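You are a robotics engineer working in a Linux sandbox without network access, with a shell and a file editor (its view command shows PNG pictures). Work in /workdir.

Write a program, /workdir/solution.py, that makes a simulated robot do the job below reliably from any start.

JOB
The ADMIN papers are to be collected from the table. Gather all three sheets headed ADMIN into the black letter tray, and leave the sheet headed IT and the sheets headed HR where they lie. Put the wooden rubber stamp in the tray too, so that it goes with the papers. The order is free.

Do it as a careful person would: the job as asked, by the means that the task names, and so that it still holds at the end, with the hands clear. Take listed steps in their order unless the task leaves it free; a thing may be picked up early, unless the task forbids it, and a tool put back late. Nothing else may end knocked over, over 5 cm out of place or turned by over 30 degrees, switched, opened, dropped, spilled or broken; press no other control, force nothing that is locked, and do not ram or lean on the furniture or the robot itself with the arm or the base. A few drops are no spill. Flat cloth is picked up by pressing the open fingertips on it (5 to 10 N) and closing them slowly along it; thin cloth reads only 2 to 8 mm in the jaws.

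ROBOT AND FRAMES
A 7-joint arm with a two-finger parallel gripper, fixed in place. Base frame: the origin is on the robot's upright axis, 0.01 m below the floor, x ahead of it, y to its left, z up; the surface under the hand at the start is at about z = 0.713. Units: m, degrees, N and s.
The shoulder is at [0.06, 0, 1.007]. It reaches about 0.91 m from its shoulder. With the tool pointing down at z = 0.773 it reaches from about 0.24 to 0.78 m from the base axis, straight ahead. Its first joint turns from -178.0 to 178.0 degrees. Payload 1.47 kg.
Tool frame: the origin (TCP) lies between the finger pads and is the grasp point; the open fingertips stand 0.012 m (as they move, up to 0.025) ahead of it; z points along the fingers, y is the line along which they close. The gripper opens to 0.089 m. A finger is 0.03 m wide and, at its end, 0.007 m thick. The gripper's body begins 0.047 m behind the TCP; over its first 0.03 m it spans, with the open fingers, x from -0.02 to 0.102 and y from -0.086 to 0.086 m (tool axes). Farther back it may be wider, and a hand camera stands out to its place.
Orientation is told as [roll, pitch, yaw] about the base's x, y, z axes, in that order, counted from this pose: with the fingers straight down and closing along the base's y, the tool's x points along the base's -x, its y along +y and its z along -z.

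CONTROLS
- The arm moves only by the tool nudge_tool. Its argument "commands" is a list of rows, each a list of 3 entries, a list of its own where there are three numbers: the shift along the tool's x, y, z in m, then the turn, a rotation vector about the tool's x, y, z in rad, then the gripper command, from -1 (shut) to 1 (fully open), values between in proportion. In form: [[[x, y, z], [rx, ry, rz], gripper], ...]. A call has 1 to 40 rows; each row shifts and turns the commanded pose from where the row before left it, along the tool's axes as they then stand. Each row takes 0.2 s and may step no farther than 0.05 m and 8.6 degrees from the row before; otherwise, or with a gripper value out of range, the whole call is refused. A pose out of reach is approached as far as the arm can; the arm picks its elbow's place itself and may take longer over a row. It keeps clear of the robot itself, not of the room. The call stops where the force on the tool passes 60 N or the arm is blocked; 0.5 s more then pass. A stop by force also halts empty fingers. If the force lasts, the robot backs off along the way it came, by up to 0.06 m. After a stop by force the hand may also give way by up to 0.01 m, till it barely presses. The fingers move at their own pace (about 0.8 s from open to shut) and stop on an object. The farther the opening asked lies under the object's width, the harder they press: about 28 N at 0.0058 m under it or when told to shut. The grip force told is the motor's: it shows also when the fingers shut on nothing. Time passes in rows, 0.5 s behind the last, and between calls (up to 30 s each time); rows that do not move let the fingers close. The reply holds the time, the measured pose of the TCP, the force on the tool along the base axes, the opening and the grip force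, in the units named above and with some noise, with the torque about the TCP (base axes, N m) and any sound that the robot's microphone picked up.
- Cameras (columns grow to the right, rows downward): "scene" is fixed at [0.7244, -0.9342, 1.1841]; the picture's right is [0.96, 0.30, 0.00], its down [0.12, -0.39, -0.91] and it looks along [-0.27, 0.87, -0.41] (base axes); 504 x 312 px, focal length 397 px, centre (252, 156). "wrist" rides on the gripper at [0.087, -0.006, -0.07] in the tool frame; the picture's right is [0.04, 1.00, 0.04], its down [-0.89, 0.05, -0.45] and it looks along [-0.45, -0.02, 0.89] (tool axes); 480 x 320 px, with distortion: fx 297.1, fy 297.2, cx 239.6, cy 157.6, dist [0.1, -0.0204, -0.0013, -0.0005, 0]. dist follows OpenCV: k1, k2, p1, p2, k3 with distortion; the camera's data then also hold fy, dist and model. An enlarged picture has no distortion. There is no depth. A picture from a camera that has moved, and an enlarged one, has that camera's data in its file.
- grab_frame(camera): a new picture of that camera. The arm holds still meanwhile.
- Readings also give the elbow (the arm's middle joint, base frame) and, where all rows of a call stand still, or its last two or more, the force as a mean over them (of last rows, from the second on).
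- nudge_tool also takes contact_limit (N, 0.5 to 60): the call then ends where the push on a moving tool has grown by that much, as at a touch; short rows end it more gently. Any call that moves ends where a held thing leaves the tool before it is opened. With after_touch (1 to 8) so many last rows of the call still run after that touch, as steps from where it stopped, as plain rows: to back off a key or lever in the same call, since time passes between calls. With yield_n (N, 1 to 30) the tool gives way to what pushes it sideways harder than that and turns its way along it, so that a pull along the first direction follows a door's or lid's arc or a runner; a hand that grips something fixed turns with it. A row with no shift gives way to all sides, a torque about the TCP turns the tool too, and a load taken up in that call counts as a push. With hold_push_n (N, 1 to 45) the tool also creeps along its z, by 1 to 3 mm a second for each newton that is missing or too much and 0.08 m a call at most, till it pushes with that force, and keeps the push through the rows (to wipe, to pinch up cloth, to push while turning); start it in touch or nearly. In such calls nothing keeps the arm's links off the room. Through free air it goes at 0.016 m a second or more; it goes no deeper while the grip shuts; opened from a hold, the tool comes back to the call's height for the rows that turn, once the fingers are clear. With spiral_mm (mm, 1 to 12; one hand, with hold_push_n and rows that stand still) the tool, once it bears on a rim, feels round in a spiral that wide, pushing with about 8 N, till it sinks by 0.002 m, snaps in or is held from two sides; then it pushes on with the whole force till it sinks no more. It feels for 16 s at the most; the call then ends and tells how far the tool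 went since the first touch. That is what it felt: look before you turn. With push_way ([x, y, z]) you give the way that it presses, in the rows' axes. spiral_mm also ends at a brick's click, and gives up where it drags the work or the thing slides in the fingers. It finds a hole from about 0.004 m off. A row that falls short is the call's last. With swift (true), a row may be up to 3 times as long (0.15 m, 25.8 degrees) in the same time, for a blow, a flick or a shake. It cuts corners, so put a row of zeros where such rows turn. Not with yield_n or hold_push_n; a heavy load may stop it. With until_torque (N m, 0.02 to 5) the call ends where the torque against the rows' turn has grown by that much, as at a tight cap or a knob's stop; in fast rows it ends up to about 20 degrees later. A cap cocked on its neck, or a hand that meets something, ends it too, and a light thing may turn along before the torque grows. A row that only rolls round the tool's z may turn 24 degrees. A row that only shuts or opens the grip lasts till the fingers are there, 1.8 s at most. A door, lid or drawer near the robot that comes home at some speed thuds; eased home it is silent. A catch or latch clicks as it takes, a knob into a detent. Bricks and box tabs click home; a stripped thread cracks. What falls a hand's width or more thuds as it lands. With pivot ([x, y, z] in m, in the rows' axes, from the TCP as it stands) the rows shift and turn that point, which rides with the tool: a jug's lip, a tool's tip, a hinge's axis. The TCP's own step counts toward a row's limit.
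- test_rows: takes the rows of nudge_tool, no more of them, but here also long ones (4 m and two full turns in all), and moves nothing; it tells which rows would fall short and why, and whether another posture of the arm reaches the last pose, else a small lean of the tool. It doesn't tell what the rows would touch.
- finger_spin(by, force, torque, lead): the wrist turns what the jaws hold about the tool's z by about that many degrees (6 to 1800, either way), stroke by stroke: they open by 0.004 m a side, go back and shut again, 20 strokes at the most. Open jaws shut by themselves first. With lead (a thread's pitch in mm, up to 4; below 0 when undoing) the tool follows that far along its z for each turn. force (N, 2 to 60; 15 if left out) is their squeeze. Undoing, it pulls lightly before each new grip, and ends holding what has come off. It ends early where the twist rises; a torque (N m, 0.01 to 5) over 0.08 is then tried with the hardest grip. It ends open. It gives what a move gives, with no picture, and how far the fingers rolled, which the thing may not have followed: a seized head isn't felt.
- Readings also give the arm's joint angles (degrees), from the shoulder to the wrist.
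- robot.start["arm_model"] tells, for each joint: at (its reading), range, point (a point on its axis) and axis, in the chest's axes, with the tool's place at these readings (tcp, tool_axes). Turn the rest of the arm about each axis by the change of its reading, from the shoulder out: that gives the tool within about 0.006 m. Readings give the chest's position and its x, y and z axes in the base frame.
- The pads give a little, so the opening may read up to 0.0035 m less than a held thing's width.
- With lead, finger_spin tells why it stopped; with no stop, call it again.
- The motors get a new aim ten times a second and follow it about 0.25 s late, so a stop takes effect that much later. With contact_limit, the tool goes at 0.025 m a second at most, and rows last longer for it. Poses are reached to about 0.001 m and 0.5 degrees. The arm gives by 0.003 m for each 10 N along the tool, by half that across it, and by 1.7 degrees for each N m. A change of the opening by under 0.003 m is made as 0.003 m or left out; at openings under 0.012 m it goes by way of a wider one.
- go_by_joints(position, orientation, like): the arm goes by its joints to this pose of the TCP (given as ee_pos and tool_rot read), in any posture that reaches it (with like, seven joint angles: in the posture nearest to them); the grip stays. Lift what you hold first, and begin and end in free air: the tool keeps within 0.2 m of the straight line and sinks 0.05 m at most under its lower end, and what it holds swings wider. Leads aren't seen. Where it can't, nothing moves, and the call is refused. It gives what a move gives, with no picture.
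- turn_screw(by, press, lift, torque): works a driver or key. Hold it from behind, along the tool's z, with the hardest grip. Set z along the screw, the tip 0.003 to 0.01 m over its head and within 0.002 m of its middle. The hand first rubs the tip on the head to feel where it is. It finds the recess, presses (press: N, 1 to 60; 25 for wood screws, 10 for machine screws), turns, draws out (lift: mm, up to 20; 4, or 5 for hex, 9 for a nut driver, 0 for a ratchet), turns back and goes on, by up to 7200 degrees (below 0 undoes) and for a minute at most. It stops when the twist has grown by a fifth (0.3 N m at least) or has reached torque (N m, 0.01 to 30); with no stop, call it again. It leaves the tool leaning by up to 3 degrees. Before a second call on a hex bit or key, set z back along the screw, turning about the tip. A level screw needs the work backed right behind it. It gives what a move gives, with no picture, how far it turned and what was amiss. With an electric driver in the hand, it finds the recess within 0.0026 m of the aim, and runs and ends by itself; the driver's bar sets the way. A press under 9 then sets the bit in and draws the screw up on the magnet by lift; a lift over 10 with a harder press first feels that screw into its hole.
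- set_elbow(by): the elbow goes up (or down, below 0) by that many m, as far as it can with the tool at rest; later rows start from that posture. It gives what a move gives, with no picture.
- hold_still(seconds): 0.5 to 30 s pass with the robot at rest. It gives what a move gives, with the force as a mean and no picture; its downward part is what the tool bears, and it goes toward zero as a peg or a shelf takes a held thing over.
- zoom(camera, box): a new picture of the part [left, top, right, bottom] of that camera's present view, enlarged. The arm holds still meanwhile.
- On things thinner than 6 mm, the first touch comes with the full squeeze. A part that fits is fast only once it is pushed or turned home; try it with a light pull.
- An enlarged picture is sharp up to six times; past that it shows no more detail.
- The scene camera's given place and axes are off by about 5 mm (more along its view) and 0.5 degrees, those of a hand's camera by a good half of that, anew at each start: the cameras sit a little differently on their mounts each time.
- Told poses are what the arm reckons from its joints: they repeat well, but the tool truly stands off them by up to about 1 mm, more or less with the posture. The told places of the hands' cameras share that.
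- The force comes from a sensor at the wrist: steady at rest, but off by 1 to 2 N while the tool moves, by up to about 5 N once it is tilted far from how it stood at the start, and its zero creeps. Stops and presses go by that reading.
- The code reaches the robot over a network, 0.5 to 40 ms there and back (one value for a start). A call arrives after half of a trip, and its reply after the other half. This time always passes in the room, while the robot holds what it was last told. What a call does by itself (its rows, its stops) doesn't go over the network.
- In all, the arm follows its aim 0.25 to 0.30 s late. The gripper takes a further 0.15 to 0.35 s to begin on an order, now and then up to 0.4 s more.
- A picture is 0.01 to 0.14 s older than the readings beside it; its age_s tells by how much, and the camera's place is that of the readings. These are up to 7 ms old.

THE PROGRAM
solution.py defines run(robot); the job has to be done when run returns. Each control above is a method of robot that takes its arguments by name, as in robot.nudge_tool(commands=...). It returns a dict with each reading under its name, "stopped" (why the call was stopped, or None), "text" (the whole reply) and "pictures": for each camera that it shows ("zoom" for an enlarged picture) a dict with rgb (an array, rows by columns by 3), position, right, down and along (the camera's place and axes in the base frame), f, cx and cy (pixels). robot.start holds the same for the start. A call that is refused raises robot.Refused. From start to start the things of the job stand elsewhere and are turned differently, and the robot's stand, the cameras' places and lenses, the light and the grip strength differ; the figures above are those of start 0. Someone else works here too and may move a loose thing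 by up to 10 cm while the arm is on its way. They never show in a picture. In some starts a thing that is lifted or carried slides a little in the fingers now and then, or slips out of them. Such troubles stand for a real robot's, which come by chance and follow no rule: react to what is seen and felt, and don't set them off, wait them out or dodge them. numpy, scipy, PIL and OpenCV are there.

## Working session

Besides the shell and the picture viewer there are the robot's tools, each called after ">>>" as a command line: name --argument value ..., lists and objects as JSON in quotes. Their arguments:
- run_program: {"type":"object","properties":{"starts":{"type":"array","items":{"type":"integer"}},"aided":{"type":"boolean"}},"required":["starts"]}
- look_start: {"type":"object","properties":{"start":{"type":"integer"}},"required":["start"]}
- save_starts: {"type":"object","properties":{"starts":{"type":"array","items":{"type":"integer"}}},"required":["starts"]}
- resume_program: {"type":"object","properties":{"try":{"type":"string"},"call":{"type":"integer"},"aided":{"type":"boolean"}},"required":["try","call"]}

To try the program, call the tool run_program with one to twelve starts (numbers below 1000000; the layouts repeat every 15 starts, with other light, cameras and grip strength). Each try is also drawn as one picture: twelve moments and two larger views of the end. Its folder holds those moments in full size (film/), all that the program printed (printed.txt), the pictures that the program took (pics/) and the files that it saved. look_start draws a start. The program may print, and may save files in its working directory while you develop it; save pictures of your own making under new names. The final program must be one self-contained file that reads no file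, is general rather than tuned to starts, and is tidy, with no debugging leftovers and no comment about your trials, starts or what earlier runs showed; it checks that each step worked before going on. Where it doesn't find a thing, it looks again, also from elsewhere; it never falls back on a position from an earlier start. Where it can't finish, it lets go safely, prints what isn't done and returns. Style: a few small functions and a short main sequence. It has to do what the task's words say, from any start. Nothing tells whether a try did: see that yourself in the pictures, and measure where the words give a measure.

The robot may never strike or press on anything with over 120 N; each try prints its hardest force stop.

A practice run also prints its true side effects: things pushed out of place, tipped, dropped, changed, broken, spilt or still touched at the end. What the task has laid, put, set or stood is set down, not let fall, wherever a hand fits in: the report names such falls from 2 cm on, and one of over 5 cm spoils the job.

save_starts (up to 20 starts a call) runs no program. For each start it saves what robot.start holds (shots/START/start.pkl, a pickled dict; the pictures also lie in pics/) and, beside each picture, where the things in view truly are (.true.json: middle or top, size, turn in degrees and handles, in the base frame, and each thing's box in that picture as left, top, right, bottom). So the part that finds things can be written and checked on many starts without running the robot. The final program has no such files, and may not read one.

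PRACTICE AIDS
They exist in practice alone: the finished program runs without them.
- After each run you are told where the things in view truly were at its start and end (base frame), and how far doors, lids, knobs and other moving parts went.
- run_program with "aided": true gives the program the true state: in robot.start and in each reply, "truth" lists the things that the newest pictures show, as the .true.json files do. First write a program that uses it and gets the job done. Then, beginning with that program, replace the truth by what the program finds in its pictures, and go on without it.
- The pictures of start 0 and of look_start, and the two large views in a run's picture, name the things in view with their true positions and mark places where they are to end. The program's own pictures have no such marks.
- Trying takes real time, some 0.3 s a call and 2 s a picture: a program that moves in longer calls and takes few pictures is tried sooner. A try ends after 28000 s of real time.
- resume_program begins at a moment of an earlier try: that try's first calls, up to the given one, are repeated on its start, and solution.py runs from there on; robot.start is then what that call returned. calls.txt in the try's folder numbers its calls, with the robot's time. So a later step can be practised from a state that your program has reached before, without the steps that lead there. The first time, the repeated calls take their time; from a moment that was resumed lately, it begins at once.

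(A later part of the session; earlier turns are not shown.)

>>> run_program --starts '[9000,9001,9002,9003,9004,9005,9006,9007,9008,9009,9010,9011]'

```text
start 9000: the program ran to its end; ended at 235 s after 130 calls; force stops 0; side effects: none; picture: runs/022_start9000/film.png
truly, at the start (base frame, m): document middle [0.459, 0.059, 0.713], its own corners [[0.419, -0.106, 0.713], [0.602, -0.033, 0.713], [0.498, 0.225, 0.715], [0.316, 0.152, 0.714]], 100% lying open; tray top [0.516, -0.28, 0.716], turned 90.0 degrees; document middle [0.544, 0.078, 0.714], its own corners [[0.505, -0.087, 0.714], [0.687, -0.013, 0.713], [0.582, 0.244, 0.714], [0.4, 0.17, 0.714]], 100% lying open; document middle [0.627, 0.098, 0.713], its own corners [[0.577, -0.065, 0.713], [0.763, -0.004, 0.718], [0.677, 0.26, 0.715], [0.49, 0.199, 0.713]], 100% lying open; rubber stamp middle [0.317, -0.114, 0.749], turned 107.0 degrees; letter tray middle [0.516, -0.28, 0.744], turned 90.0 degrees
truly, at the end (base frame, m): document middle [0.511, -0.282, 0.722], its own corners [[0.38, -0.181, 0.718], [0.38, -0.378, 0.72], [0.64, -0.382, 0.73], [0.645, -0.188, 0.718]], 99% lying open; tray top [0.516, -0.28, 0.716], turned 90.0 degrees; document middle [0.51, -0.283, 0.72], its own corners [[0.38, -0.181, 0.718], [0.377, -0.378, 0.717], [0.64, -0.385, 0.724], [0.643, -0.189, 0.717]], 99% lying open; document middle [0.511, -0.28, 0.723], its own corners [[0.381, -0.179, 0.719], [0.38, -0.375, 0.723], [0.64, -0.382, 0.73], [0.646, -0.187, 0.719]], 99% lying open; rubber stamp middle [0.455, -0.282, 0.754], turned 92.0 degrees
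truly, parts that move: punch lever turns from 0 (shut) to 30 (open) degrees: -0 at the start, -0 to -0 on the way, -0 at the end; punch pins slides from 0 (shut) to 8 (open) mm: -0 at the start, -0 to -0 on the way, -0 at the end; black clip jaw turns from 0 (shut) to 30 (open) degrees: -0 at the start, -0 to -0 on the way, -0 at the end

start 9001: the program ran to its end; ended at 235 s after 130 calls; force stops 0; side effects: none; picture: runs/022_start9001/film.png
truly, at the start (base frame, m): document middle [0.447, -0.022, 0.772], its own corners [[0.401, -0.203, 0.772], [0.602, -0.125, 0.772], [0.492, 0.159, 0.775], [0.291, 0.081, 0.773]], 100% lying open; tray top [0.56, -0.484, 0.776], turned -173.0 degrees; document middle [0.54, -0.002, 0.773], its own corners [[0.495, -0.183, 0.773], [0.696, -0.105, 0.772], [0.585, 0.179, 0.773], [0.384, 0.101, 0.773]], 100% lying open; document middle [0.631, 0.018, 0.772], its own corners [[0.574, -0.16, 0.772], [0.78, -0.094, 0.778], [0.688, 0.196, 0.775], [0.483, 0.131, 0.772]], 100% lying open; rubber stamp middle [0.352, -0.31, 0.812], turned 94.0 degrees
truly, at the end (base frame, m): document middle [0.555, -0.488, 0.779], its own corners [[0.456, -0.64, 0.776], [0.671, -0.63, 0.78], [0.65, -0.331, 0.781], [0.435, -0.354, 0.778]], 100% lying open; tray top [0.56, -0.484, 0.776], turned -173.0 degrees; document middle [0.556, -0.487, 0.777], its own corners [[0.461, -0.643, 0.776], [0.677, -0.627, 0.776], [0.647, -0.326, 0.776], [0.433, -0.354, 0.776]], 100% lying open; document middle [0.559, -0.487, 0.781], its own corners [[0.462, -0.639, 0.777], [0.676, -0.624, 0.783], [0.654, -0.334, 0.787], [0.44, -0.353, 0.778]], 100% lying open; rubber stamp middle [0.552, -0.424, 0.817], turned 102.0 degrees
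truly, parts that move: punch lever turns from 0 (shut) to 30 (open) degrees: -0 at the start, -0 to -0 on the way, -0 at the end; black clip jaw turns from 0 (shut) to 30 (open) degrees: -0 at the start, -0 to -0 on the way, -0 at the end; silver clip jaw turns from 0 (shut) to 30 (open) degrees: -0 at the start, -0 to -0 on the way, -0 at the end

start 9002: the program ran to its end; ended at 231 s after 130 calls; force stops 0; side effects: none; picture: runs/022_start9002/film.png
truly, at the start (base frame, m): document middle [0.489, 0.005, 0.796], its own corners [[0.436, -0.18, 0.796], [0.645, -0.107, 0.796], [0.543, 0.189, 0.798], [0.334, 0.117, 0.797]], 100% lying open; tray top [0.607, -0.41, 0.8], turned -94.0 degrees; document middle [0.586, 0.022, 0.797], its own corners [[0.533, -0.163, 0.797], [0.742, -0.09, 0.796], [0.639, 0.206, 0.797], [0.43, 0.133, 0.797]], 100% lying open; document middle [0.681, 0.039, 0.796], its own corners [[0.615, -0.141, 0.796], [0.829, -0.083, 0.802], [0.746, 0.219, 0.799], [0.533, 0.161, 0.796]], 100% lying open; rubber stamp middle [0.311, -0.528, 0.837], turned -175.0 degrees; letter tray middle [0.607, -0.41, 0.828], turned -94.0 degrees
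truly, at the end (base frame, m): document middle [0.614, -0.412, 0.804], its own corners [[0.473, -0.289, 0.8], [0.455, -0.51, 0.804], [0.756, -0.534, 0.807], [0.771, -0.313, 0.802]], 100% lying open; tray top [0.607, -0.41, 0.8], turned -94.0 degrees; document middle [0.615, -0.412, 0.802], its own corners [[0.474, -0.288, 0.8], [0.455, -0.509, 0.8], [0.755, -0.536, 0.8], [0.773, -0.315, 0.8]], 100% lying open; document middle [0.613, -0.413, 0.805], its own corners [[0.473, -0.29, 0.801], [0.455, -0.51, 0.807], [0.754, -0.536, 0.807], [0.771, -0.315, 0.802]], 100% lying open; rubber stamp middle [0.548, -0.405, 0.842], turned -151.0 degrees
truly, parts that move: punch pins slides from 0 (shut) to 9 (open) mm: -0 at the start, -0 to -0 on the way, -0 at the end; punch lever turns from 0 (shut) to 30 (open) degrees: -0 at the start, -0 to -0 on the way, -0 at the end; black clip jaw turns from 0 (shut) to 30 (open) degrees: -0 at the start, -0 to -0 on the way, -0 at the end

start 9003: the program ran to its end; ended at 233 s after 131 calls; force stops 0; side effects: none; picture: runs/022_start9003/film.png
truly, at the start (base frame, m): document middle [0.436, 0.039, 0.704], its own corners [[0.409, -0.128, 0.704], [0.584, -0.042, 0.704], [0.463, 0.206, 0.706], [0.288, 0.121, 0.704]], 100% lying open; tray top [0.674, -0.284, 0.707], turned -175.0 degrees; document middle [0.519, 0.064, 0.705], its own corners [[0.492, -0.103, 0.705], [0.667, -0.016, 0.704], [0.545, 0.231, 0.704], [0.37, 0.144, 0.705]], 100% lying open; document middle [0.6, 0.089, 0.704], its own corners [[0.562, -0.075, 0.703], [0.742, -0.001, 0.709], [0.638, 0.254, 0.706], [0.457, 0.18, 0.704]], 100% lying open; rubber stamp middle [0.416, -0.34, 0.74], turned -128.0 degrees; lid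 middle [0.332, -0.505, 0.905], turned -109.0 degrees; water bottle middle [0.332, -0.505, 0.805], turned -109.0 degrees
truly, at the end (base frame, m): document middle [0.673, -0.289, 0.71], its own corners [[0.583, -0.426, 0.708], [0.778, -0.414, 0.711], [0.762, -0.151, 0.713], [0.567, -0.164, 0.709]], 100% lying open; tray top [0.674, -0.284, 0.707], turned -175.0 degrees; document middle [0.676, -0.289, 0.709], its own corners [[0.586, -0.426, 0.708], [0.781, -0.414, 0.708], [0.765, -0.151, 0.708], [0.57, -0.164, 0.708]], 100% lying open; document middle [0.675, -0.288, 0.711], its own corners [[0.585, -0.424, 0.708], [0.779, -0.412, 0.714], [0.764, -0.151, 0.713], [0.569, -0.164, 0.71]], 100% lying open; rubber stamp middle [0.669, -0.223, 0.744], turned -105.0 degrees; lid middle [0.332, -0.505, 0.905], turned -109.0 degrees
truly, parts that move: black clip jaw turns from 0 (shut) to 30 (open) degrees: -0 at the start, -0 to -0 on the way, -0 at the end; one key slides from 0 (shut) to 2 (open) mm: -0 at the start, -0 to -0 on the way, -0 at the end; four key slides from 0 (shut) to 2 (open) mm: -0 at the start, -0 to -0 on the way, -0 at the end; seven key slides from 0 (shut) to 2 (open) mm: -0 at the start, -0 to -0 on the way, -0 at the end; punch lever turns from 0 (shut) to 30 (open) degrees: -0 at the start, -0 to -0 on the way, -0 at the end; two key slides from 0 (shut) to 2 (open) mm: -0 at the start, -0 to -0 on the way, -0 at the end; five key slides from 0 (shut) to 2 (open) mm: -0 at the start, -0 to -0 on the way, -0 at the end; eight key slides from 0 (shut) to 2 (open) mm: -0 at the start, -0 to -0 on the way, -0 at the end

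start 9004: the program ran to its end; ended at 238 s after 130 calls; force stops 0; side effects: none; picture: runs/022_start9004/film.png
truly, at the start (base frame, m): document middle [0.479, 0.008, 0.779], its own corners [[0.45, -0.181, 0.778], [0.647, -0.082, 0.779], [0.507, 0.196, 0.781], [0.31, 0.098, 0.779]], 100% lying open; tray top [0.721, -0.322, 0.782], turned -85.0 degrees; document middle [0.572, 0.037, 0.779], its own corners [[0.544, -0.152, 0.78], [0.741, -0.052, 0.779], [0.6, 0.226, 0.779], [0.403, 0.126, 0.779]], 100% lying open; document middle [0.663, 0.067, 0.779], its own corners [[0.623, -0.12, 0.778], [0.825, -0.033, 0.784], [0.704, 0.253, 0.781], [0.501, 0.167, 0.779]], 100% lying open; rubber stamp middle [0.471, -0.414, 0.819], turned 141.0 degrees
truly, at the end (base frame, m): document middle [0.726, -0.32, 0.788], its own corners [[0.568, -0.22, 0.786], [0.584, -0.44, 0.788], [0.884, -0.419, 0.799], [0.867, -0.201, 0.784]], 100% lying open; tray top [0.721, -0.322, 0.782], turned -85.0 degrees; document middle [0.728, -0.32, 0.785], its own corners [[0.568, -0.223, 0.785], [0.586, -0.443, 0.783], [0.892, -0.413, 0.788], [0.865, -0.195, 0.783]], 100% lying open; document middle [0.727, -0.323, 0.793], its own corners [[0.573, -0.222, 0.786], [0.591, -0.439, 0.807], [0.879, -0.426, 0.802], [0.87, -0.208, 0.784]], 96% lying open; rubber stamp middle [0.661, -0.328, 0.825], turned 157.0 degrees; lid middle [0.325, -0.403, 1.005], turned -2.0 degrees
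truly, parts that move: black clip jaw turns from 0 (shut) to 30 (open) degrees: -0 at the start, -0 to -0 on the way, -0 at the end; clear key slides from 0 (shut) to 2 (open) mm: -0 at the start, -0 to -0 on the way, -0 at the end; silver clip jaw turns from 0 (shut) to 30 (open) degrees: -0 at the start, -0 to -0 on the way, -0 at the end; punch pins slides from 0 (shut) to 9 (open) mm: -0 at the start, -0 to -0 on the way, -0 at the end; punch lever turns from 0 (shut) to 30 (open) degrees: -0 at the start, -0 to -0 on the way, -0 at the end; zero key slides from 0 (shut) to 2 (open) mm: -0 at the start, -0 to -0 on the way, -0 at the end; equals key slides from 0 (shut) to 2 (open) mm: -0 at the start, -0 to -0 on the way, -0 at the end; plus key slides from 0 (shut) to 2 (open) mm: -0 at the start, -0 to -0 on the way, -0 at the end

start 9005: the program ran to its end; ended at 249 s after 133 calls; force stops 0; side effects: none; picture: runs/022_start9005/film.png
truly, at the start (base frame, m): document middle [0.476, 0.012, 0.71], its own corners [[0.439, -0.154, 0.71], [0.621, -0.079, 0.71], [0.514, 0.179, 0.712], [0.332, 0.104, 0.711]], 100% lying open; tray top [0.608, -0.42, 0.714], turned 85.0 degrees; document middle [0.561, 0.033, 0.711], its own corners [[0.524, -0.134, 0.711], [0.706, -0.058, 0.71], [0.598, 0.2, 0.711], [0.416, 0.123, 0.711]], 100% lying open; document middle [0.645, 0.053, 0.71], its own corners [[0.596, -0.111, 0.71], [0.783, -0.047, 0.715], [0.693, 0.217, 0.713], [0.506, 0.154, 0.71]], 100% lying open; rubber stamp middle [0.388, -0.236, 0.746], turned 115.0 degrees
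truly, at the end (base frame, m): document middle [0.603, -0.42, 0.718], its own corners [[0.481, -0.308, 0.715], [0.463, -0.505, 0.718], [0.726, -0.531, 0.72], [0.745, -0.335, 0.716]], 100% lying open; tray top [0.608, -0.42, 0.714], turned 85.0 degrees; document middle [0.603, -0.422, 0.717], its own corners [[0.481, -0.309, 0.715], [0.462, -0.506, 0.714], [0.724, -0.534, 0.715], [0.744, -0.337, 0.714]], 99% lying open; document middle [0.603, -0.42, 0.72], its own corners [[0.484, -0.306, 0.715], [0.463, -0.502, 0.72], [0.721, -0.535, 0.721], [0.745, -0.339, 0.716]], 98% lying open; rubber stamp middle [0.546, -0.415, 0.752], turned 107.0 degrees
truly, parts that move: punch lever turns from 0 (shut) to 30 (open) degrees: -0 at the start, -0 to -0 on the way, -0 at the end; clear key slides from 0 (shut) to 2 (open) mm: -0 at the start, -0 to -0 on the way, -0 at the end; one key slides from 0 (shut) to 2 (open) mm: -0 at the start, -0 to -0 on the way, -0 at the end; zero key slides from 0 (shut) to 2 (open) mm: -0 at the start, -0 to -0 on the way, -0 at the end; silver clip jaw turns from 0 (shut) to 30 (open) degrees: -0 at the start, -0 to -0 on the way, -0 at the end; four key slides from 0 (shut) to 2 (open) mm: -0 at the start, -0 to -0 on the way, -0 at the end; two key slides from 0 (shut) to 2 (open) mm: -0 at the start, -0 to -0 on the way, -0 at the end; equals key slides from 0 (shut) to 2 (open) mm: -0 at the start, -0 to -0 on the way, -0 at the end

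start 9006: the program ran to its end; ended at 244 s after 130 calls; force stops 0; side effects: none; picture: runs/022_start9006/film.png
truly, at the start (base frame, m): document middle [0.504, 0.129, 0.772], its own corners [[0.47, -0.056, 0.771], [0.667, 0.035, 0.772], [0.539, 0.314, 0.774], [0.341, 0.223, 0.772]], 100% lying open; tray top [0.711, -0.268, 0.775], turned -5.0 degrees; document middle [0.597, 0.155, 0.772], its own corners [[0.564, -0.03, 0.773], [0.76, 0.062, 0.772], [0.631, 0.34, 0.772], [0.434, 0.248, 0.772]], 100% lying open; document middle [0.688, 0.181, 0.772], its own corners [[0.642, -0.001, 0.771], [0.844, 0.077, 0.777], [0.734, 0.364, 0.774], [0.531, 0.286, 0.771]], 100% lying open; rubber stamp middle [0.328, -0.255, 0.811], turned -6.0 degrees
truly, at the end (base frame, m): document middle [0.708, -0.269, 0.779], its own corners [[0.584, -0.404, 0.776], [0.8, -0.428, 0.779], [0.828, -0.129, 0.78], [0.612, -0.114, 0.778]], 100% lying open; tray top [0.711, -0.268, 0.775], turned -5.0 degrees; document middle [0.714, -0.266, 0.776], its own corners [[0.597, -0.41, 0.776], [0.814, -0.421, 0.775], [0.831, -0.123, 0.775], [0.614, -0.11, 0.775]], 100% lying open; document middle [0.712, -0.268, 0.783], its own corners [[0.587, -0.399, 0.776], [0.802, -0.424, 0.782], [0.834, -0.133, 0.781], [0.619, -0.114, 0.779]], 99% lying open; rubber stamp middle [0.715, -0.206, 0.817], turned 19.0 degrees
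truly, parts that move: punch lever turns from 0 (shut) to 30 (open) degrees: -0 at the start, -0 to -0 on the way, -0 at the end; black clip jaw turns from 0 (shut) to 30 (open) degrees: -0 at the start, -0 to -0 on the way, -0 at the end; silver clip jaw turns from 0 (shut) to 30 (open) degrees: -0 at the start, -0 to -0 on the way, -0 at the end

start 9007: the program ran to its end; ended at 243 s after 130 calls; force stops 0; side effects: none; picture: runs/022_start9007/film.png
truly, at the start (base frame, m): document middle [0.492, 0.099, 0.772], its own corners [[0.461, -0.086, 0.772], [0.656, 0.008, 0.772], [0.522, 0.284, 0.774], [0.328, 0.19, 0.772]], 100% lying open; tray top [0.741, -0.372, 0.775], turned 104.0 degrees; document middle [0.583, 0.126, 0.773], its own corners [[0.553, -0.058, 0.773], [0.748, 0.037, 0.772], [0.613, 0.311, 0.772], [0.419, 0.216, 0.772]], 100% lying open; document middle [0.673, 0.154, 0.772], its own corners [[0.631, -0.028, 0.772], [0.831, 0.053, 0.777], [0.716, 0.337, 0.774], [0.516, 0.255, 0.772]], 100% lying open; rubber stamp middle [0.4, -0.2, 0.812], turned 149.0 degrees
truly, at the end (base frame, m): document middle [0.734, -0.37, 0.78], its own corners [[0.563, -0.303, 0.777], [0.619, -0.512, 0.781], [0.904, -0.437, 0.785], [0.848, -0.228, 0.777]], 100% lying open; tray top [0.741, -0.372, 0.775], turned 104.0 degrees; document middle [0.737, -0.369, 0.778], its own corners [[0.565, -0.309, 0.776], [0.627, -0.516, 0.776], [0.914, -0.423, 0.779], [0.84, -0.22, 0.776]], 100% lying open; document middle [0.743, -0.371, 0.785], its own corners [[0.582, -0.294, 0.777], [0.626, -0.505, 0.786], [0.906, -0.446, 0.787], [0.857, -0.236, 0.777]], 97% lying open; rubber stamp middle [0.682, -0.391, 0.818], turned 146.0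 degrees
truly, parts that move: one key slides from 0 (shut) to 2 (open) mm: -0 at the start, -0 to -0 on the way, -0 at the end; four key slides from 0 (shut) to 2 (open) mm: -0 at the start, -0 to -0 on the way, -0 at the end; punch lever turns from 0 (shut) to 30 (open) degrees: -0 at the start, -0 to -0 on the way, -0 at the end; seven key slides from 0 (shut) to 2 (open) mm: -0 at the start, -0 to -0 on the way, -0 at the end; two key slides from 0 (shut) to 2 (open) mm: -0 at the start, -0 to -0 on the way, -0 at the end; five key slides from 0 (shut) to 2 (open) mm: -0 at the start, -0 to -0 on the way, -0 at the end; eight key slides from 0 (shut) to 2 (open) mm: -0 at the start, -0 to -0 on the way, -0 at the end; three key slides from 0 (shut) to 2 (open) mm: -0 at the start, -0 to -0 on the way, -0 at the end

start 9008: the program ran to its end; ended at 247 s after 144 calls; force stops 0; side effects: none; picture: runs/022_start9008/film.png
truly, at the start (base frame, m): document middle [0.463, 0.016, 0.73], its own corners [[0.433, -0.158, 0.73], [0.617, -0.07, 0.731], [0.492, 0.19, 0.732], [0.308, 0.102, 0.731]], 100% lying open; tray top [0.692, -0.299, 0.734], turned -173.0 degrees; document middle [0.549, 0.042, 0.731], its own corners [[0.52, -0.133, 0.732], [0.703, -0.044, 0.731], [0.578, 0.216, 0.731], [0.395, 0.127, 0.731]], 100% lying open; document middle [0.634, 0.067, 0.73], its own corners [[0.593, -0.104, 0.73], [0.782, -0.028, 0.736], [0.674, 0.239, 0.733], [0.485, 0.163, 0.73]], 100% lying open; rubber stamp middle [0.408, -0.289, 0.768], turned -131.0 degrees
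truly, at the end (base frame, m): document middle [0.68, -0.239, 0.75], its own corners [[0.594, -0.271, 0.735], [0.774, -0.189, 0.734], [0.784, -0.167, 0.741], [0.58, -0.159, 0.735]], 52% lying open; tray top [0.692, -0.299, 0.734], turned -173.0 degrees; document middle [0.691, -0.289, 0.735], its own corners [[0.589, -0.429, 0.734], [0.793, -0.429, 0.734], [0.795, -0.15, 0.734], [0.591, -0.148, 0.734]], 100% lying open; document middle [0.69, -0.34, 0.76], its own corners [[0.6, -0.474, 0.734], [0.802, -0.451, 0.736], [0.787, -0.213, 0.773], [0.587, -0.215, 0.761]], 90% lying open; rubber stamp middle [0.681, -0.235, 0.792], turned -114.0 degrees; lid middle [0.317, -0.462, 0.934], turned -144.0 degrees
truly, parts that move: black clip jaw turns from 0 (shut) to 30 (open) degrees: -0 at the start, -0 to -0 on the way, -0 at the end; clear key slides from 0 (shut) to 2 (open) mm: -0 at the start, -0 to -0 on the way, -0 at the end; one key slides from 0 (shut) to 2 (open) mm: -0 at the start, -0 to -0 on the way, -0 at the end; silver clip jaw turns from 0 (shut) to 30 (open) degrees: -0 at the start, -0 to -0 on the way, -0 at the end; punch lever turns from 0 (shut) to 30 (open) degrees: -0 at the start, -0 to -0 on the way, -0 at the end

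start 9009: the program ran to its end; ended at 234 s after 131 calls; force stops 0; side effects: none; picture: runs/022_start9009/film.png
truly, at the start (base frame, m): document middle [0.334, 0.375, 0.774], its own corners [[0.427, 0.213, 0.774], [0.518, 0.409, 0.775], [0.241, 0.537, 0.777], [0.151, 0.341, 0.775]], 100% lying open; tray top [0.681, 0.112, 0.778], turned 53.0 degrees; document middle [0.387, 0.454, 0.775], its own corners [[0.481, 0.293, 0.776], [0.571, 0.489, 0.775], [0.294, 0.616, 0.775], [0.204, 0.42, 0.775]], 100% lying open; document middle [0.439, 0.532, 0.774], its own corners [[0.522, 0.365, 0.774], [0.624, 0.554, 0.78], [0.356, 0.7, 0.777], [0.254, 0.51, 0.774]], 100% lying open; rubber stamp middle [0.507, -0.104, 0.814], turned 139.0 degrees; letter tray middle [0.681, 0.112, 0.807], turned 53.0 degrees
truly, at the end (base frame, m): document middle [0.679, 0.114, 0.78], its own corners [[0.731, -0.061, 0.779], [0.861, 0.11, 0.783], [0.626, 0.288, 0.784], [0.497, 0.116, 0.78]], 100% lying open; tray top [0.681, 0.112, 0.778], turned 53.0 degrees; document middle [0.681, 0.115, 0.779], its own corners [[0.736, -0.06, 0.778], [0.863, 0.114, 0.778], [0.625, 0.289, 0.778], [0.498, 0.115, 0.778]], 100% lying open; document middle [0.677, 0.113, 0.781], its own corners [[0.724, -0.063, 0.779], [0.858, 0.105, 0.785], [0.629, 0.288, 0.784], [0.496, 0.118, 0.78]], 100% lying open; rubber stamp middle [0.632, 0.147, 0.819], turned 172.0 degrees
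truly, parts that move: punch lever turns from 0 (shut) to 30 (open) degrees: -0 at the start, -0 to -0 on the way, -0 at the end; punch pins slides from 0 (shut) to 8 (open) mm: -0 at the start, -0 to -0 on the way, -0 at the end; four key slides from 0 (shut) to 2 (open) mm: -0 at the start, -0 to -0 on the way, -0 at the end; seven key slides from 0 (shut) to 2 (open) mm: -0 at the start, -0 to -0 on the way, -0 at the end; eight key slides from 0 (shut) to 2 (open) mm: -0 at the start, -0 to -0 on the way, -0 at the end; nine key slides from 0 (shut) to 2 (open) mm: -0 at the start, -0 to -0 on the way, -0 at the end; black clip jaw turns from 0 (shut) to 30 (open) degrees: -0 at the start, -0 to -0 on the way, -0 at the end

start 9010: the program ran to its end; ended at 236 s after 130 calls; force stops 0; side effects: none; picture: runs/022_start9010/film.png
truly, at the start (base frame, m): document middle [0.367, -0.297, 0.813], its own corners [[0.208, -0.411, 0.813], [0.422, -0.485, 0.813], [0.526, -0.183, 0.815], [0.312, -0.109, 0.813]], 100% lying open; tray top [0.205, -0.737, 0.817], turned 131.0 degrees; document middle [0.456, -0.344, 0.814], its own corners [[0.297, -0.459, 0.814], [0.511, -0.531, 0.813], [0.614, -0.229, 0.813], [0.4, -0.156, 0.813]], 100% lying open; document middle [0.542, -0.389, 0.813], its own corners [[0.377, -0.493, 0.813], [0.585, -0.58, 0.819], [0.708, -0.286, 0.816], [0.5, -0.198, 0.813]], 100% lying open; rubber stamp middle [0.08, -0.508, 0.854], turned 69.0 degrees
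truly, at the end (base frame, m): document middle [0.196, -0.745, 0.823], its own corners [[0.005, -0.767, 0.818], [0.158, -0.932, 0.83], [0.386, -0.728, 0.821], [0.238, -0.558, 0.819]], 100% lying open; tray top [0.205, -0.737, 0.817], turned 131.0 degrees; document middle [0.205, -0.731, 0.818], its own corners [[0.011, -0.745, 0.818], [0.156, -0.919, 0.817], [0.399, -0.718, 0.817], [0.255, -0.544, 0.817]], 100% lying open; document middle [0.243, -0.704, 0.83], its own corners [[0.183, -0.585, 0.818], [0.349, -0.717, 0.818], [0.375, -0.701, 0.845], [0.189, -0.58, 0.828]], 50% lying open; rubber stamp middle [0.256, -0.697, 0.862], turned 84.0 degrees
truly, parts that move: punch lever turns from 0 (shut) to 30 (open) degrees: -0 at the start, -0 to -0 on the way, -0 at the end; black clip jaw turns from 0 (shut) to 30 (open) degrees: -0 at the start, -0 to -0 on the way, -0 at the end; clear key slides from 0 (shut) to 2 (open) mm: -0 at the start, -0 to -0 on the way, -0 at the end; one key slides from 0 (shut) to 2 (open) mm: -0 at the start, -0 to -0 on the way, -0 at the end; four key slides from 0 (shut) to 2 (open) mm: -0 at the start, -0 to -0 on the way, -0 at the end; zero key slides from 0 (shut) to 2 (open) mm: -0 at the start, -0 to -0 on the way, -0 at the end; two key slides from 0 (shut) to 2 (open) mm: -0 at the start, -0 to -0 on the way, -0 at the end; seven key slides from 0 (shut) to 2 (open) mm: -0 at the start, -0 to -0 on the way, -0 at the end

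start 9011: the program ran to its end; ended at 227 s after 130 calls; force stops 0; side effects: none; picture: runs/022_start9011/film.png
truly, at the start (base frame, m): document middle [0.509, -0.014, 0.687], its own corners [[0.451, -0.172, 0.687], [0.639, -0.122, 0.687], [0.567, 0.144, 0.689], [0.379, 0.093, 0.688]], 100% lying open; tray top [0.529, -0.362, 0.69], turned 150.0 degrees; document middle [0.594, -0.005, 0.688], its own corners [[0.537, -0.164, 0.688], [0.725, -0.112, 0.687], [0.652, 0.153, 0.687], [0.464, 0.102, 0.688]], 100% lying open; document middle [0.679, 0.004, 0.687], its own corners [[0.61, -0.15, 0.687], [0.801, -0.111, 0.692], [0.747, 0.158, 0.69], [0.556, 0.12, 0.687]], 100% lying open; rubber stamp middle [0.326, -0.372, 0.723], turned -68.0 degrees; letter tray middle [0.529, -0.362, 0.715], turned 150.0 degrees; punch lever middle [0.513, -0.648, 0.747], turned to -0.0 degrees (shut 0.0, open 30.0); hole punch middle [0.505, -0.644, 0.708], turned -114.0 degrees
truly, at the end (base frame, m): document middle [0.526, -0.365, 0.693], its own corners [[0.375, -0.429, 0.691], [0.543, -0.527, 0.694], [0.676, -0.303, 0.695], [0.509, -0.203, 0.692]], 100% lying open; tray top [0.529, -0.362, 0.69], turned 150.0 degrees; document middle [0.526, -0.364, 0.692], its own corners [[0.375, -0.428, 0.69], [0.543, -0.526, 0.69], [0.676, -0.3, 0.69], [0.507, -0.203, 0.69]], 100% lying open; document middle [0.528, -0.367, 0.695], its own corners [[0.377, -0.427, 0.691], [0.543, -0.528, 0.697], [0.679, -0.307, 0.696], [0.512, -0.207, 0.692]], 99% lying open; rubber stamp middle [0.56, -0.31, 0.727], turned -44.0 degrees
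truly, parts that move: punch lever turns from 0 (shut) to 30 (open) degrees: -0 at the start, -0 to -0 on the way, -0 at the end; clear key slides from 0 (shut) to 2 (open) mm: -0 at the start, -0 to -0 on the way, -0 at the end; zero key slides from 0 (shut) to 2 (open) mm: -0 at the start, -0 to -0 on the way, -0 at the end; silver clip jaw turns from 0 (shut) to 30 (open) degrees: -0 at the start, -0 to -0 on the way, -0 at the end; equals key slides from 0 (shut) to 2 (open) mm: -0 at the start, -0 to -0 on the way, -0 at the end; plus key slides from 0 (shut) to 2 (open) mm: -0 at the start, -0 to -0 on the way, -0 at the end; black clip jaw turns from 0 (shut) to 30 (open) degrees: -0 at the start, -0 to -0 on the way, -0 at the end
```

View /workdir/runs/022_start9008/film.png

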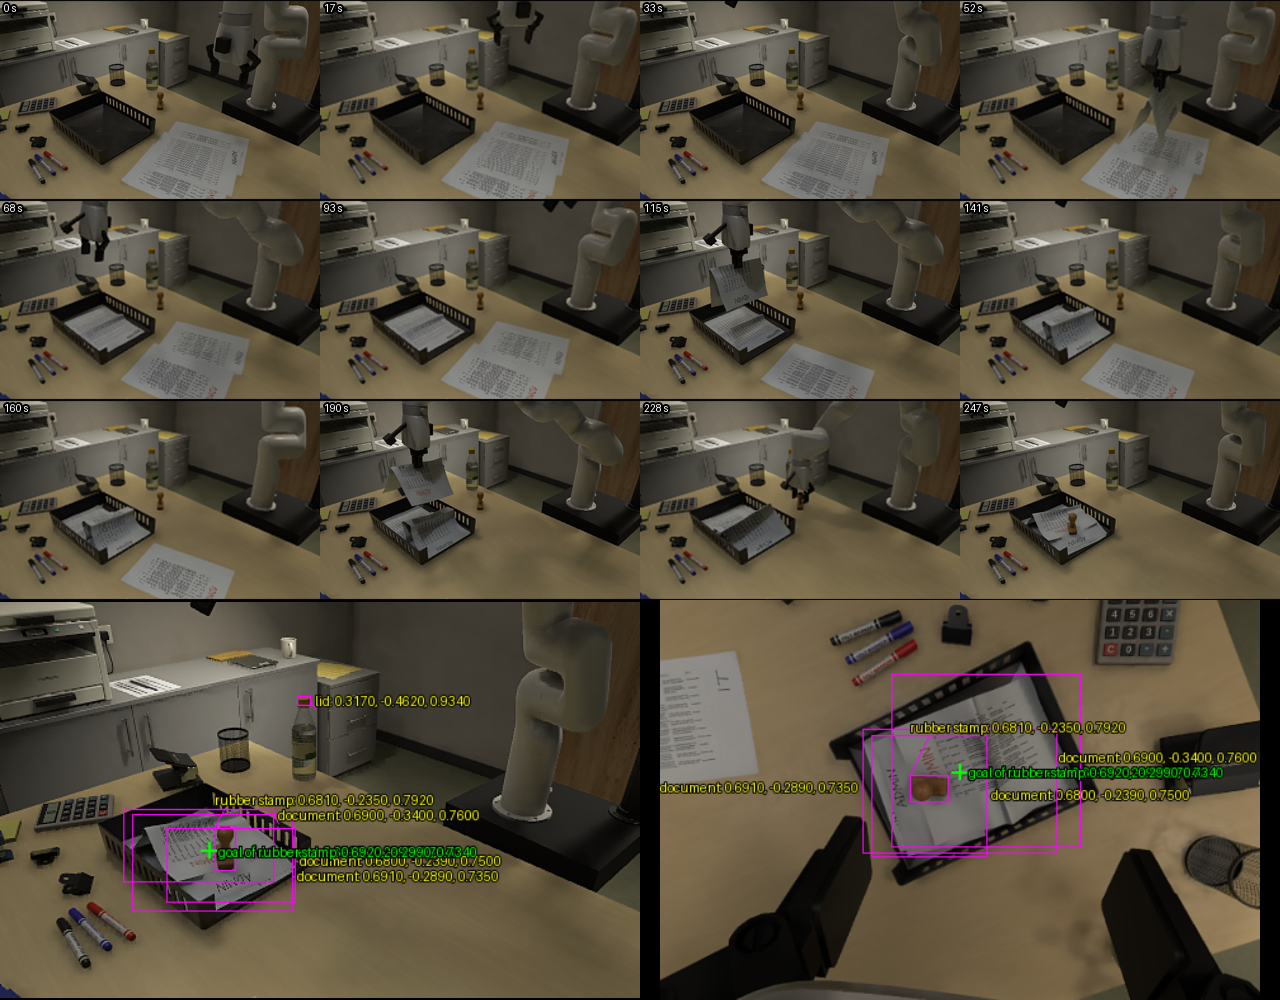

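View /workdir/runs/022_start9010/film.png

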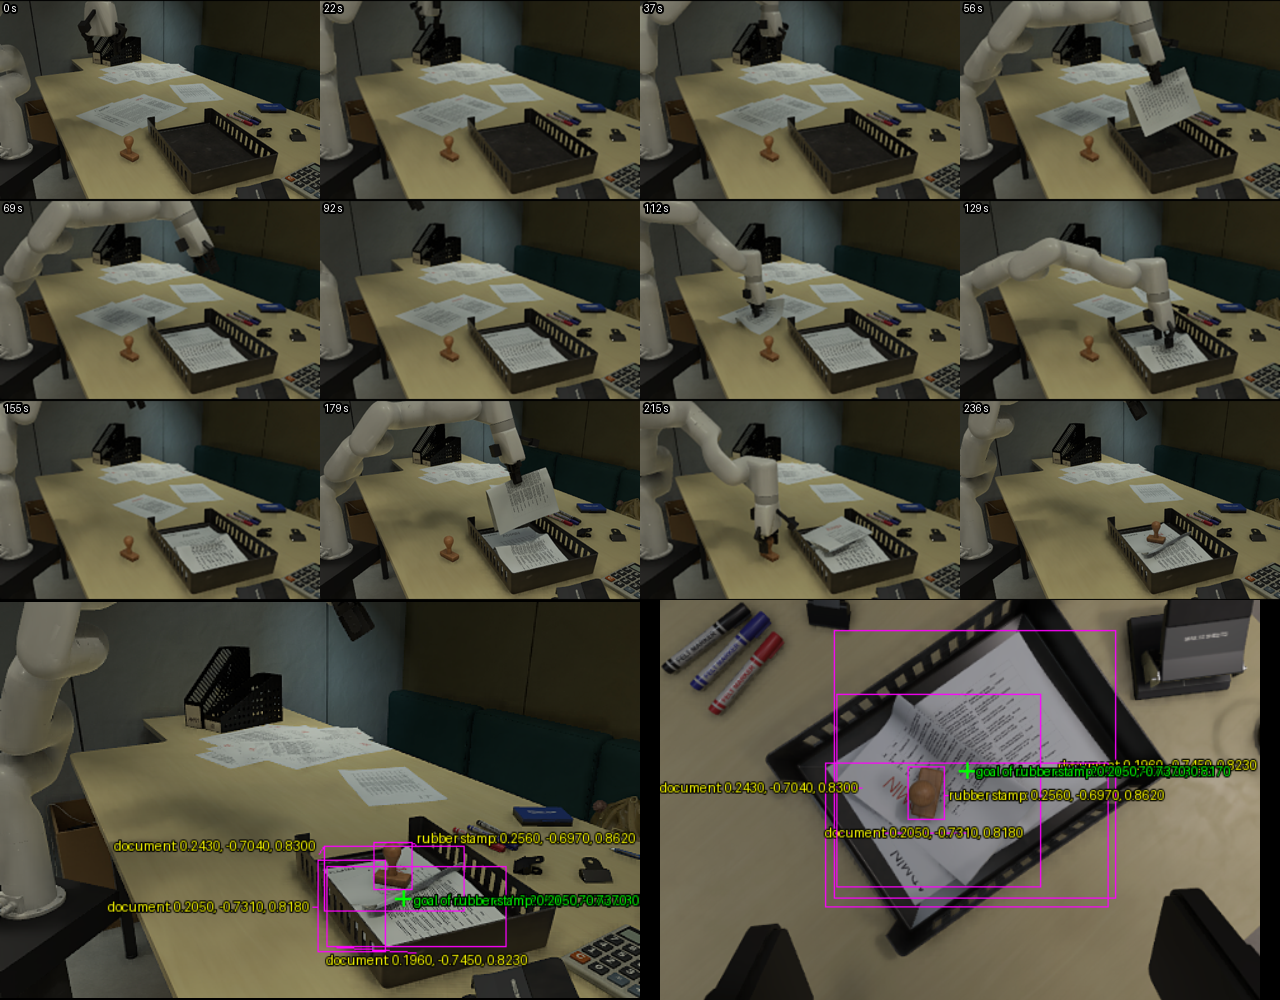

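```bash
cd /workdir && for s in runs/022_*; do echo $s; cat $s/printed.txt; done; ls runs/022_start9010 runs/022_start9010/pics | tr '\n' ' '; cat dev/mont.py; cat dev/mk.sh; ls dev
```

```text
runs/022_start9000
runs/022_start9001
runs/022_start9002
runs/022_start9003
runs/022_start9004
runs/022_start9005
runs/022_start9006
runs/022_start9007
runs/022_start9008
runs/022_start9009
runs/022_start9010
runs/022_start9011
runs/022_start9010: calls.txt film film.png pics printed.txt solution.py  runs/022_start9010/pics: 000_scene.json 000_scene.png 000_wrist.json 000_wrist.png 003_wrist.json 003_wrist.png 006_wrist.json 006_wrist.png 008_wrist.json 008_wrist.png 010_wrist.json 010_wrist.png 013_wrist.json 013_wrist.png 015_wrist.json 015_wrist.png 018_wrist.json 018_wrist.png 020_wrist.json 020_wrist.png 023_wrist.json 023_wrist.png 024_scene.json 024_scene.png 026_wrist.json 026_wrist.png 027_zoom.json 027_zoom.png 028_zoom.json 028_zoom.png 029_zoom.json 029_zoom.png 030_zoom.json 030_zoom.png 034_wrist.json 034_wrist.png 043_scene.json 043_scene.png 054_wrist.json 054_wrist.png 057_wrist.json 057_wrist.png 059_wrist.json 059_wrist.png 060_scene.json 060_scene.png 062_wrist.json 062_wrist.png 063_zoom.json 063_zoom.png 064_zoom.json 064_zoom.png 067_wrist.json 067_wrist.png 068_zoom.json 068_zoom.png 069_zoom.json 069_zoom.png 070_zoom.json 070_zoom.png 074_wrist.json 074_wrist.png 082_scene.json 082_scene.png 092_wrist.json 092_wrist.png 095_wrist.json 095_wrist.png 097_wrist.json 097_wrist.png 098_scene.json 098_scene.png 100_wrist.json 100_wrist.png 101_zoom.json 101_zoom.png 103_wrist.json 103_wrist.png 104_zoom.json 104_zoom.png 106_zoom.json 106_zoom.png 109_wrist.json 109_wrist.png 117_scene.json 117_scene.png 127_wrist.json 127_wrist.png 129_wrist.json 129_wrist.png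 131_wrist.json 131_wrist.png 132_scene.json 132_scene.png 134_wrist.json 134_wrist.png 137_wrist.json 137_wrist.png 143_scene.json 143_scene.png 151_wrist.json 151_wrist.png 153_wrist.json 153_wrist.png import sys
from PIL import Image
out=sys.argv[1]; n=int(sys.argv[2]); fs=sys.argv[3:]
ims=[Image.open(f).convert('RGB') for f in fs]
w=max(i.width for i in ims); h=max(i.height for i in ims)
M=Image.new('RGB',(w*n,h*((len(ims)+n-1)//n)))
for k,i in enumerate(ims): M.paste(i,((k%n)*w,(k//n)*h))
if M.width>1600: M=M.resize((1600,M.height*1600//M.width),Image.LANCZOS)
M.save(out)
cd /workdir; cat dev/main.py dev/tail.py $1 > solution.py; python -c "import solution"
base.py
c1.py
c2.py
data.py
e1.py
e2.py
e3.py
e4.py
e5.py
ed.py
ends.py
ends2.py
held.py
lays.py
main.py
main_013.py
main_014.py
main_018.py
main_020.py
main_021.py
mk.sh
mont.py
p1_arm.py
p2_see.py
rp.py
t1.py
t10.py
t11.py
t2.py
t3.py
t4.py
t5.py
t6.py
t7.py
t8.py
t9.py
tail.py
trace.py
v1.py
v2.py
v3.py
v4.py
x0.py
x1.py
x2.py
x3.py
x4.py
x5.py
zooms.py
```

```bash
cd /workdir && ls runs/022_start9008/pics/*.png | xargs -n1 basename | tr '\n' ' '; echo; sed -n 75,128p runs/022_start9010/calls.txt | cut -c1-200; cat dev/tail.py; cat dev/held.py; cat dev/lays.py
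```

```text
000_scene.png 000_wrist.png 004_wrist.png 006_wrist.png 008_wrist.png 011_wrist.png 013_wrist.png 016_wrist.png 019_wrist.png 021_wrist.png 024_wrist.png 025_scene.png 027_wrist.png 028_zoom.png 029_zoom.png 030_zoom.png 031_zoom.png 035_wrist.png 043_scene.png 054_wrist.png 057_wrist.png 059_wrist.png 060_scene.png 062_wrist.png 063_zoom.png 064_zoom.png 067_wrist.png 068_zoom.png 069_zoom.png 070_zoom.png 074_wrist.png 082_scene.png 093_wrist.png 095_wrist.png 098_wrist.png 099_scene.png 101_wrist.png 102_zoom.png 105_wrist.png 107_wrist.png 109_wrist.png 111_wrist.png 113_wrist.png 116_wrist.png 118_wrist.png 120_wrist.png 121_zoom.png 122_zoom.png 126_wrist.png 133_scene.png 143_wrist.png 145_wrist.png 147_wrist.png 148_scene.png 150_wrist.png 153_wrist.png 159_scene.png 166_wrist.png 169_wrist.png 
75 135.8 s go_by_joints
76 135.8 s grab_frame
77 139.4 s go_by_joints
78 139.4 s grab_frame
79 143.8 s go_by_joints
80 143.9 s grab_frame
81 146.8 s grab_frame
82 149.5 s go_by_joints
83 149.5 s grab_frame
84 151.2 s zoom
85 153.7 s go_by_joints
86 153.7 s grab_frame
87 155.4 s zoom
88 155.6 s zoom
89 157.7 s go_by_joints
90 161.0 s nudge_tool
91 161.0 s grab_frame
92 163.2 s nudge_tool
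93 164.4 s nudge_tool
94 172.7 s nudge_tool
95 175.4 s nudge_tool
96 179.4 s nudge_tool
97 179.4 s grab_frame
98 180.2 s nudge_tool
99 181.7 s nudge_tool
100 183.2 s nudge_tool
101 185.2 s nudge_tool
102 188.3 s nudge_tool
103 191.2 s nudge_tool
104 192.3 s nudge_tool
105 193.8 s go_by_joints
106 193.8 s grab_frame
107 196.9 s go_by_joints
108 196.9 s grab_frame
109 200.4 s go_by_joints
110 200.4 s grab_frame
111 203.1 s grab_frame
112 205.6 s go_by_joints
113 205.6 s grab_frame
114 207.2 s go_by_joints
115 209.1 s nudge_tool
116 209.1 s grab_frame
117 214.8 s nudge_tool
118 216.7 s nudge_tool
119 218.2 s nudge_tool
120 220.9 s nudge_tool
121 220.9 s grab_frame
122 222.4 s nudge_tool
123 225.9 s nudge_tool
124 227.8 s nudge_tool
125 231.2 s nudge_tool
126 233.3 s nudge_tool
127 234.6 s go_by_joints
128 234.6 s grab_frame


# ======== development logging
import time as _time, pickle as _pickle, traceback as _tb, sys as _sys
_T0 = _time.time(); _SHOTS = []
np.set_printoptions(precision=4, suppress=True, linewidth=200)
def _log(*a):
    with open('log.txt', 'a') as f: print(f"[{_time.time()-_T0:5.0f}]", *a, file=f)
def _doc(t):
    oc = np.array(t["own_corners"]); L = oc[3] - oc[0] + oc[2] - oc[1]; W = oc[1] - oc[0] + oc[2] - oc[3]
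    return f"doc {oc.mean(0)} top {t['top_z']} yaw {np.degrees(np.arctan2(L[1], L[0]))-90:.1f} w {np.linalg.norm(W)/2:.3f} l {np.linalg.norm(L)/2:.3f} open {t.get('lies_open')}"
class _Proxy:
    def __init__(s, robot): s.r = robot; s.start = robot.start; s.Refused = robot.Refused; s.n = 0; s.last = robot.start; s.seen = set()
    def __getattr__(s, name):
        def call(**kw):
            who = "/".join(f.name for f in _tb.extract_stack()[:-1] if f.filename == _tb.extract_stack()[-1].filename and f.name not in ("run", "persist", "send", "w", "<lambda>"))
            try: r = getattr(s.r, name)(**kw)
            except s.r.Refused as e:
                _log("REFUSED", who, name, str(e)[:200]); raise
            s.n += 1
            if "ee_pos" in r:
                s.last = r
                _log(f"#{s.n} {who} n={len(kw.get('commands', []))} t={r['clock']} p={r['ee_pos']} r={r['tool_rot']} F={r.get('mean force', r['force'])} o={r['opening']} J={np.round(r['joint angles']).astype(int).tolist()}", ("STOP " + r['stopped'][:120]) if r['stopped'] else "", {k: v for k, v in r.items() if 'sound' in k or 'hear' in k} or '')
            else:
                _log(f"#{s.n} {who} {name} {kw} shot {len(_SHOTS)}")
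                _SHOTS.append((who, dict(r, pose={k: s.last[k] for k in ("ee_pos", "tool_rot", "opening")})))
                for t in r.get("truth", []):
                    try: line = _doc(t) if t["name"] == "document" else f"{t['name']} {t.get('centre', t.get('top'))} yaw {t['yaw']} tilt {t.get('tilt')} {t['size']}" if t["name"] in ("rubber stamp", "tray") else None
                    except Exception: line = str(t)
                    if line and line not in s.seen: s.seen.add(line); _log("        TRUE", line)
            return r
        return call
def _wrap(owner, name):
    f = owner[name] if isinstance(owner, dict) else getattr(owner, name)
    def w(*a, **k):
        r = f(*a, **k); _log("    ", name, "->", str(r).replace("np.float64", "").replace("array", "")); return r
    owner.__setitem__(name, w) if isinstance(owner, dict) else setattr(owner, name, w)
Rect.__repr__ = lambda r: f"R({r.centre} {None if r.yaw is None else round(float(np.degrees(r.yaw)),1)} {r.width:.3f})"
for _n in "table_height calibrate tray_in sheets_in stamp_in heading_match covered print_shift overhang".split():
    if _n in globals(): _wrap(globals(), _n)
for _n in "spots clear_yaw".split():
    if hasattr(Desk, _n): _wrap(Desk, _n)
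_init = Setback.__init__
Setback.__init__ = lambda s, m: (_log("SETBACK", m), _init(s, m))[1]
_run = run
def run(robot):
    _SHOTS.append(("start", robot.start))
    try: _run(_Proxy(robot))
    except Exception: _log(_tb.format_exc()); raise
    finally: _pickle.dump(_SHOTS, open("shots.pkl", "wb"))
import sys; sys.path.insert(0,'dev')
from data import *
ims=[]
for d,S in load(sys.argv[1]):
    L=[r for t,r in S if 'change' in t and 'file_sheet' in t][-3:]
    for r in L:
        P=np.array(r['pose']['ee_pos']); u,v=np.int32(proj(pic(r),P-[0,0,0.11])); im=np.pad(pic(r)['rgb'],((200,200),(200,200),(0,0)))
        im=np.uint8(np.clip(im[v+200-130:v+200+130,u+200-130:u+200+130]*1.4,0,255))
        h=min(thing(r,'document'),key=lambda t:np.linalg.norm(t['centre']-P))
        cv2.putText(im,d.split('start')[1]+' l=%.2f'%doc_pose(h)[3],(2,16),0,0.5,(255,0,0),1); ims.append(im)
        print(d[-3:],r['pose']['opening'],np.round((np.array(h['own_corners'])-P)[:,2]*100).astype(int),end=' | ')
    print()
tile(ims,6)
import sys; sys.path.insert(0,'dev')
from data import *
for d,S in load(sys.argv[1]):
    tt=thing(S[0][1],'tray')[0]; last=None
    print(d,tt['size'],np.round(doc_pose(thing(S[0][1],'document')[0])[2:],3))
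    for t,r in S:
        if 'look' not in t: continue
        tt=(thing(r,'tray')+[tt])[0]; y=np.radians(tt['yaw']); R=np.array([[np.cos(y),-np.sin(y)],[np.sin(y),np.cos(y)]])
        o=[]
        for h in thing(r,'document'):
            c,yy,w,l=doc_pose(h); p=(c-tt['top'])[:2]@R
            if (abs(p)<np.array(tt['size'])/2).all():
                oc=(np.array(h['own_corners'])-tt['top']); out=(abs(oc[:,:2]@R)-np.array(tt['size'])/2).max()
                o.append('(%+3.0f %+3.0f %+3.0f° out%+3.0f top%2.0f %3.0f%%)'%(*p*1000,(np.degrees(yy-y)+90)%180-90,out*1000,(h['top_z']-tt['top'][2])*1000,h['lies_open']*100))
        if o and (last is None or len(o)>len(last) or (len(o)==3 and r is S[-1][1])): print('   ',*o); last=o
```

```bash
cd /workdir && A=runs/022_start9008/pics; B=runs/022_start9010/pics; python dev/mont.py v/a.png 3 $A/059_wrist.png $A/082_scene.png $A/095_wrist.png $A/099_scene.png $A/133_scene.png $A/145_wrist.png $B/097_wrist.png $B/117_scene.png $B/129_wrist.png $B/098_scene.png $B/082_scene.png $B/132_scene.png; cat dev/data.py; cat dev/x5.py; cat dev/x3.py
```

```text
import pickle,glob,numpy as np,cv2
def load(pattern='runs/008_*'):
    for d in sorted(glob.glob(pattern)):
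        try: S=pickle.load(open(d+'/shots.pkl','rb'))
        except FileNotFoundError: continue
        yield d,S
def pic(r): return list(r['pictures'].values())[0]
def thing(r,name): return [t for t in r['truth'] if t['name']==name]
def proj(cam,P):
    d=np.asarray(P,float)-cam['position']; z=d@cam['along']; x=d@cam['right']/z; y=d@cam['down']/z
    k1,k2,p1,p2,k3=cam.get('dist',np.zeros(5)); r=x*x+y*y; g=1+k1*r+k2*r*r
    return np.stack([cam['cx']+cam['f']*(x*g+2*p1*x*y+p2*(r+2*x*x)),cam['cy']+cam.get('fy',cam['f'])*(y*g+p1*(r+2*y*y)+2*p2*x*y)],-1)
def doc_pose(t):
    oc = np.array(t["own_corners"])
    L = oc[3] - oc[0] + oc[2] - oc[1]; W = oc[1] - oc[0] + oc[2] - oc[3]
    return oc.mean(0), np.arctan2(L[1], L[0]) - np.pi / 2, np.linalg.norm(W) / 2, np.linalg.norm(L) / 2
def tile(ims,n,w=None,out='v/a.png'):
    ims=[np.dstack([i]*3) if i.ndim==2 else i for i in ims]
    ims=[i if i.dtype==np.uint8 else np.clip(np.nan_to_num(i.astype(float),nan=0.5)*255,0,255).astype(np.uint8) for i in ims]
    if w: ims=[cv2.resize(i,(w,w*i.shape[0]//i.shape[1]),interpolation=cv2.INTER_AREA) for i in ims]
    H=max(i.shape[0] for i in ims)+2; W=max(i.shape[1] for i in ims)+2
    M=np.full((H*((len(ims)+n-1)//n),W*n,3),(0,0,160),np.uint8)
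    for k,i in enumerate(ims): M[(k//n)*H:(k//n)*H+i.shape[0],(k%n)*W:(k%n)*W+i.shape[1]]=i
    cv2.imwrite(out,M[...,::-1])
def _run(robot):
    arm = Arm(robot); desk = Desk(arm); desk.measure()
    print(persist(file_stamp,arm,desk))
_hang=hang_over
def hang_over(arm,desk,spot,yaw,height):
    _hang(arm,desk,spot,yaw,height)
    if height<0.2:
        tt=[t for t in arm.robot.start['truth'] if t['name']=='tray'][0]
        _log('STATE',height,'at %+.0f'%(1000*(spot-tt['top'])@turn_z(np.radians(tt['yaw']))[:,1]),_state(arm.robot.grab_frame(camera='scene'),tt))
def file_stamp(arm,desk):
    desk.look(from_polar(1.9,0.57,desk.z),0.68,slant=0.5)
```

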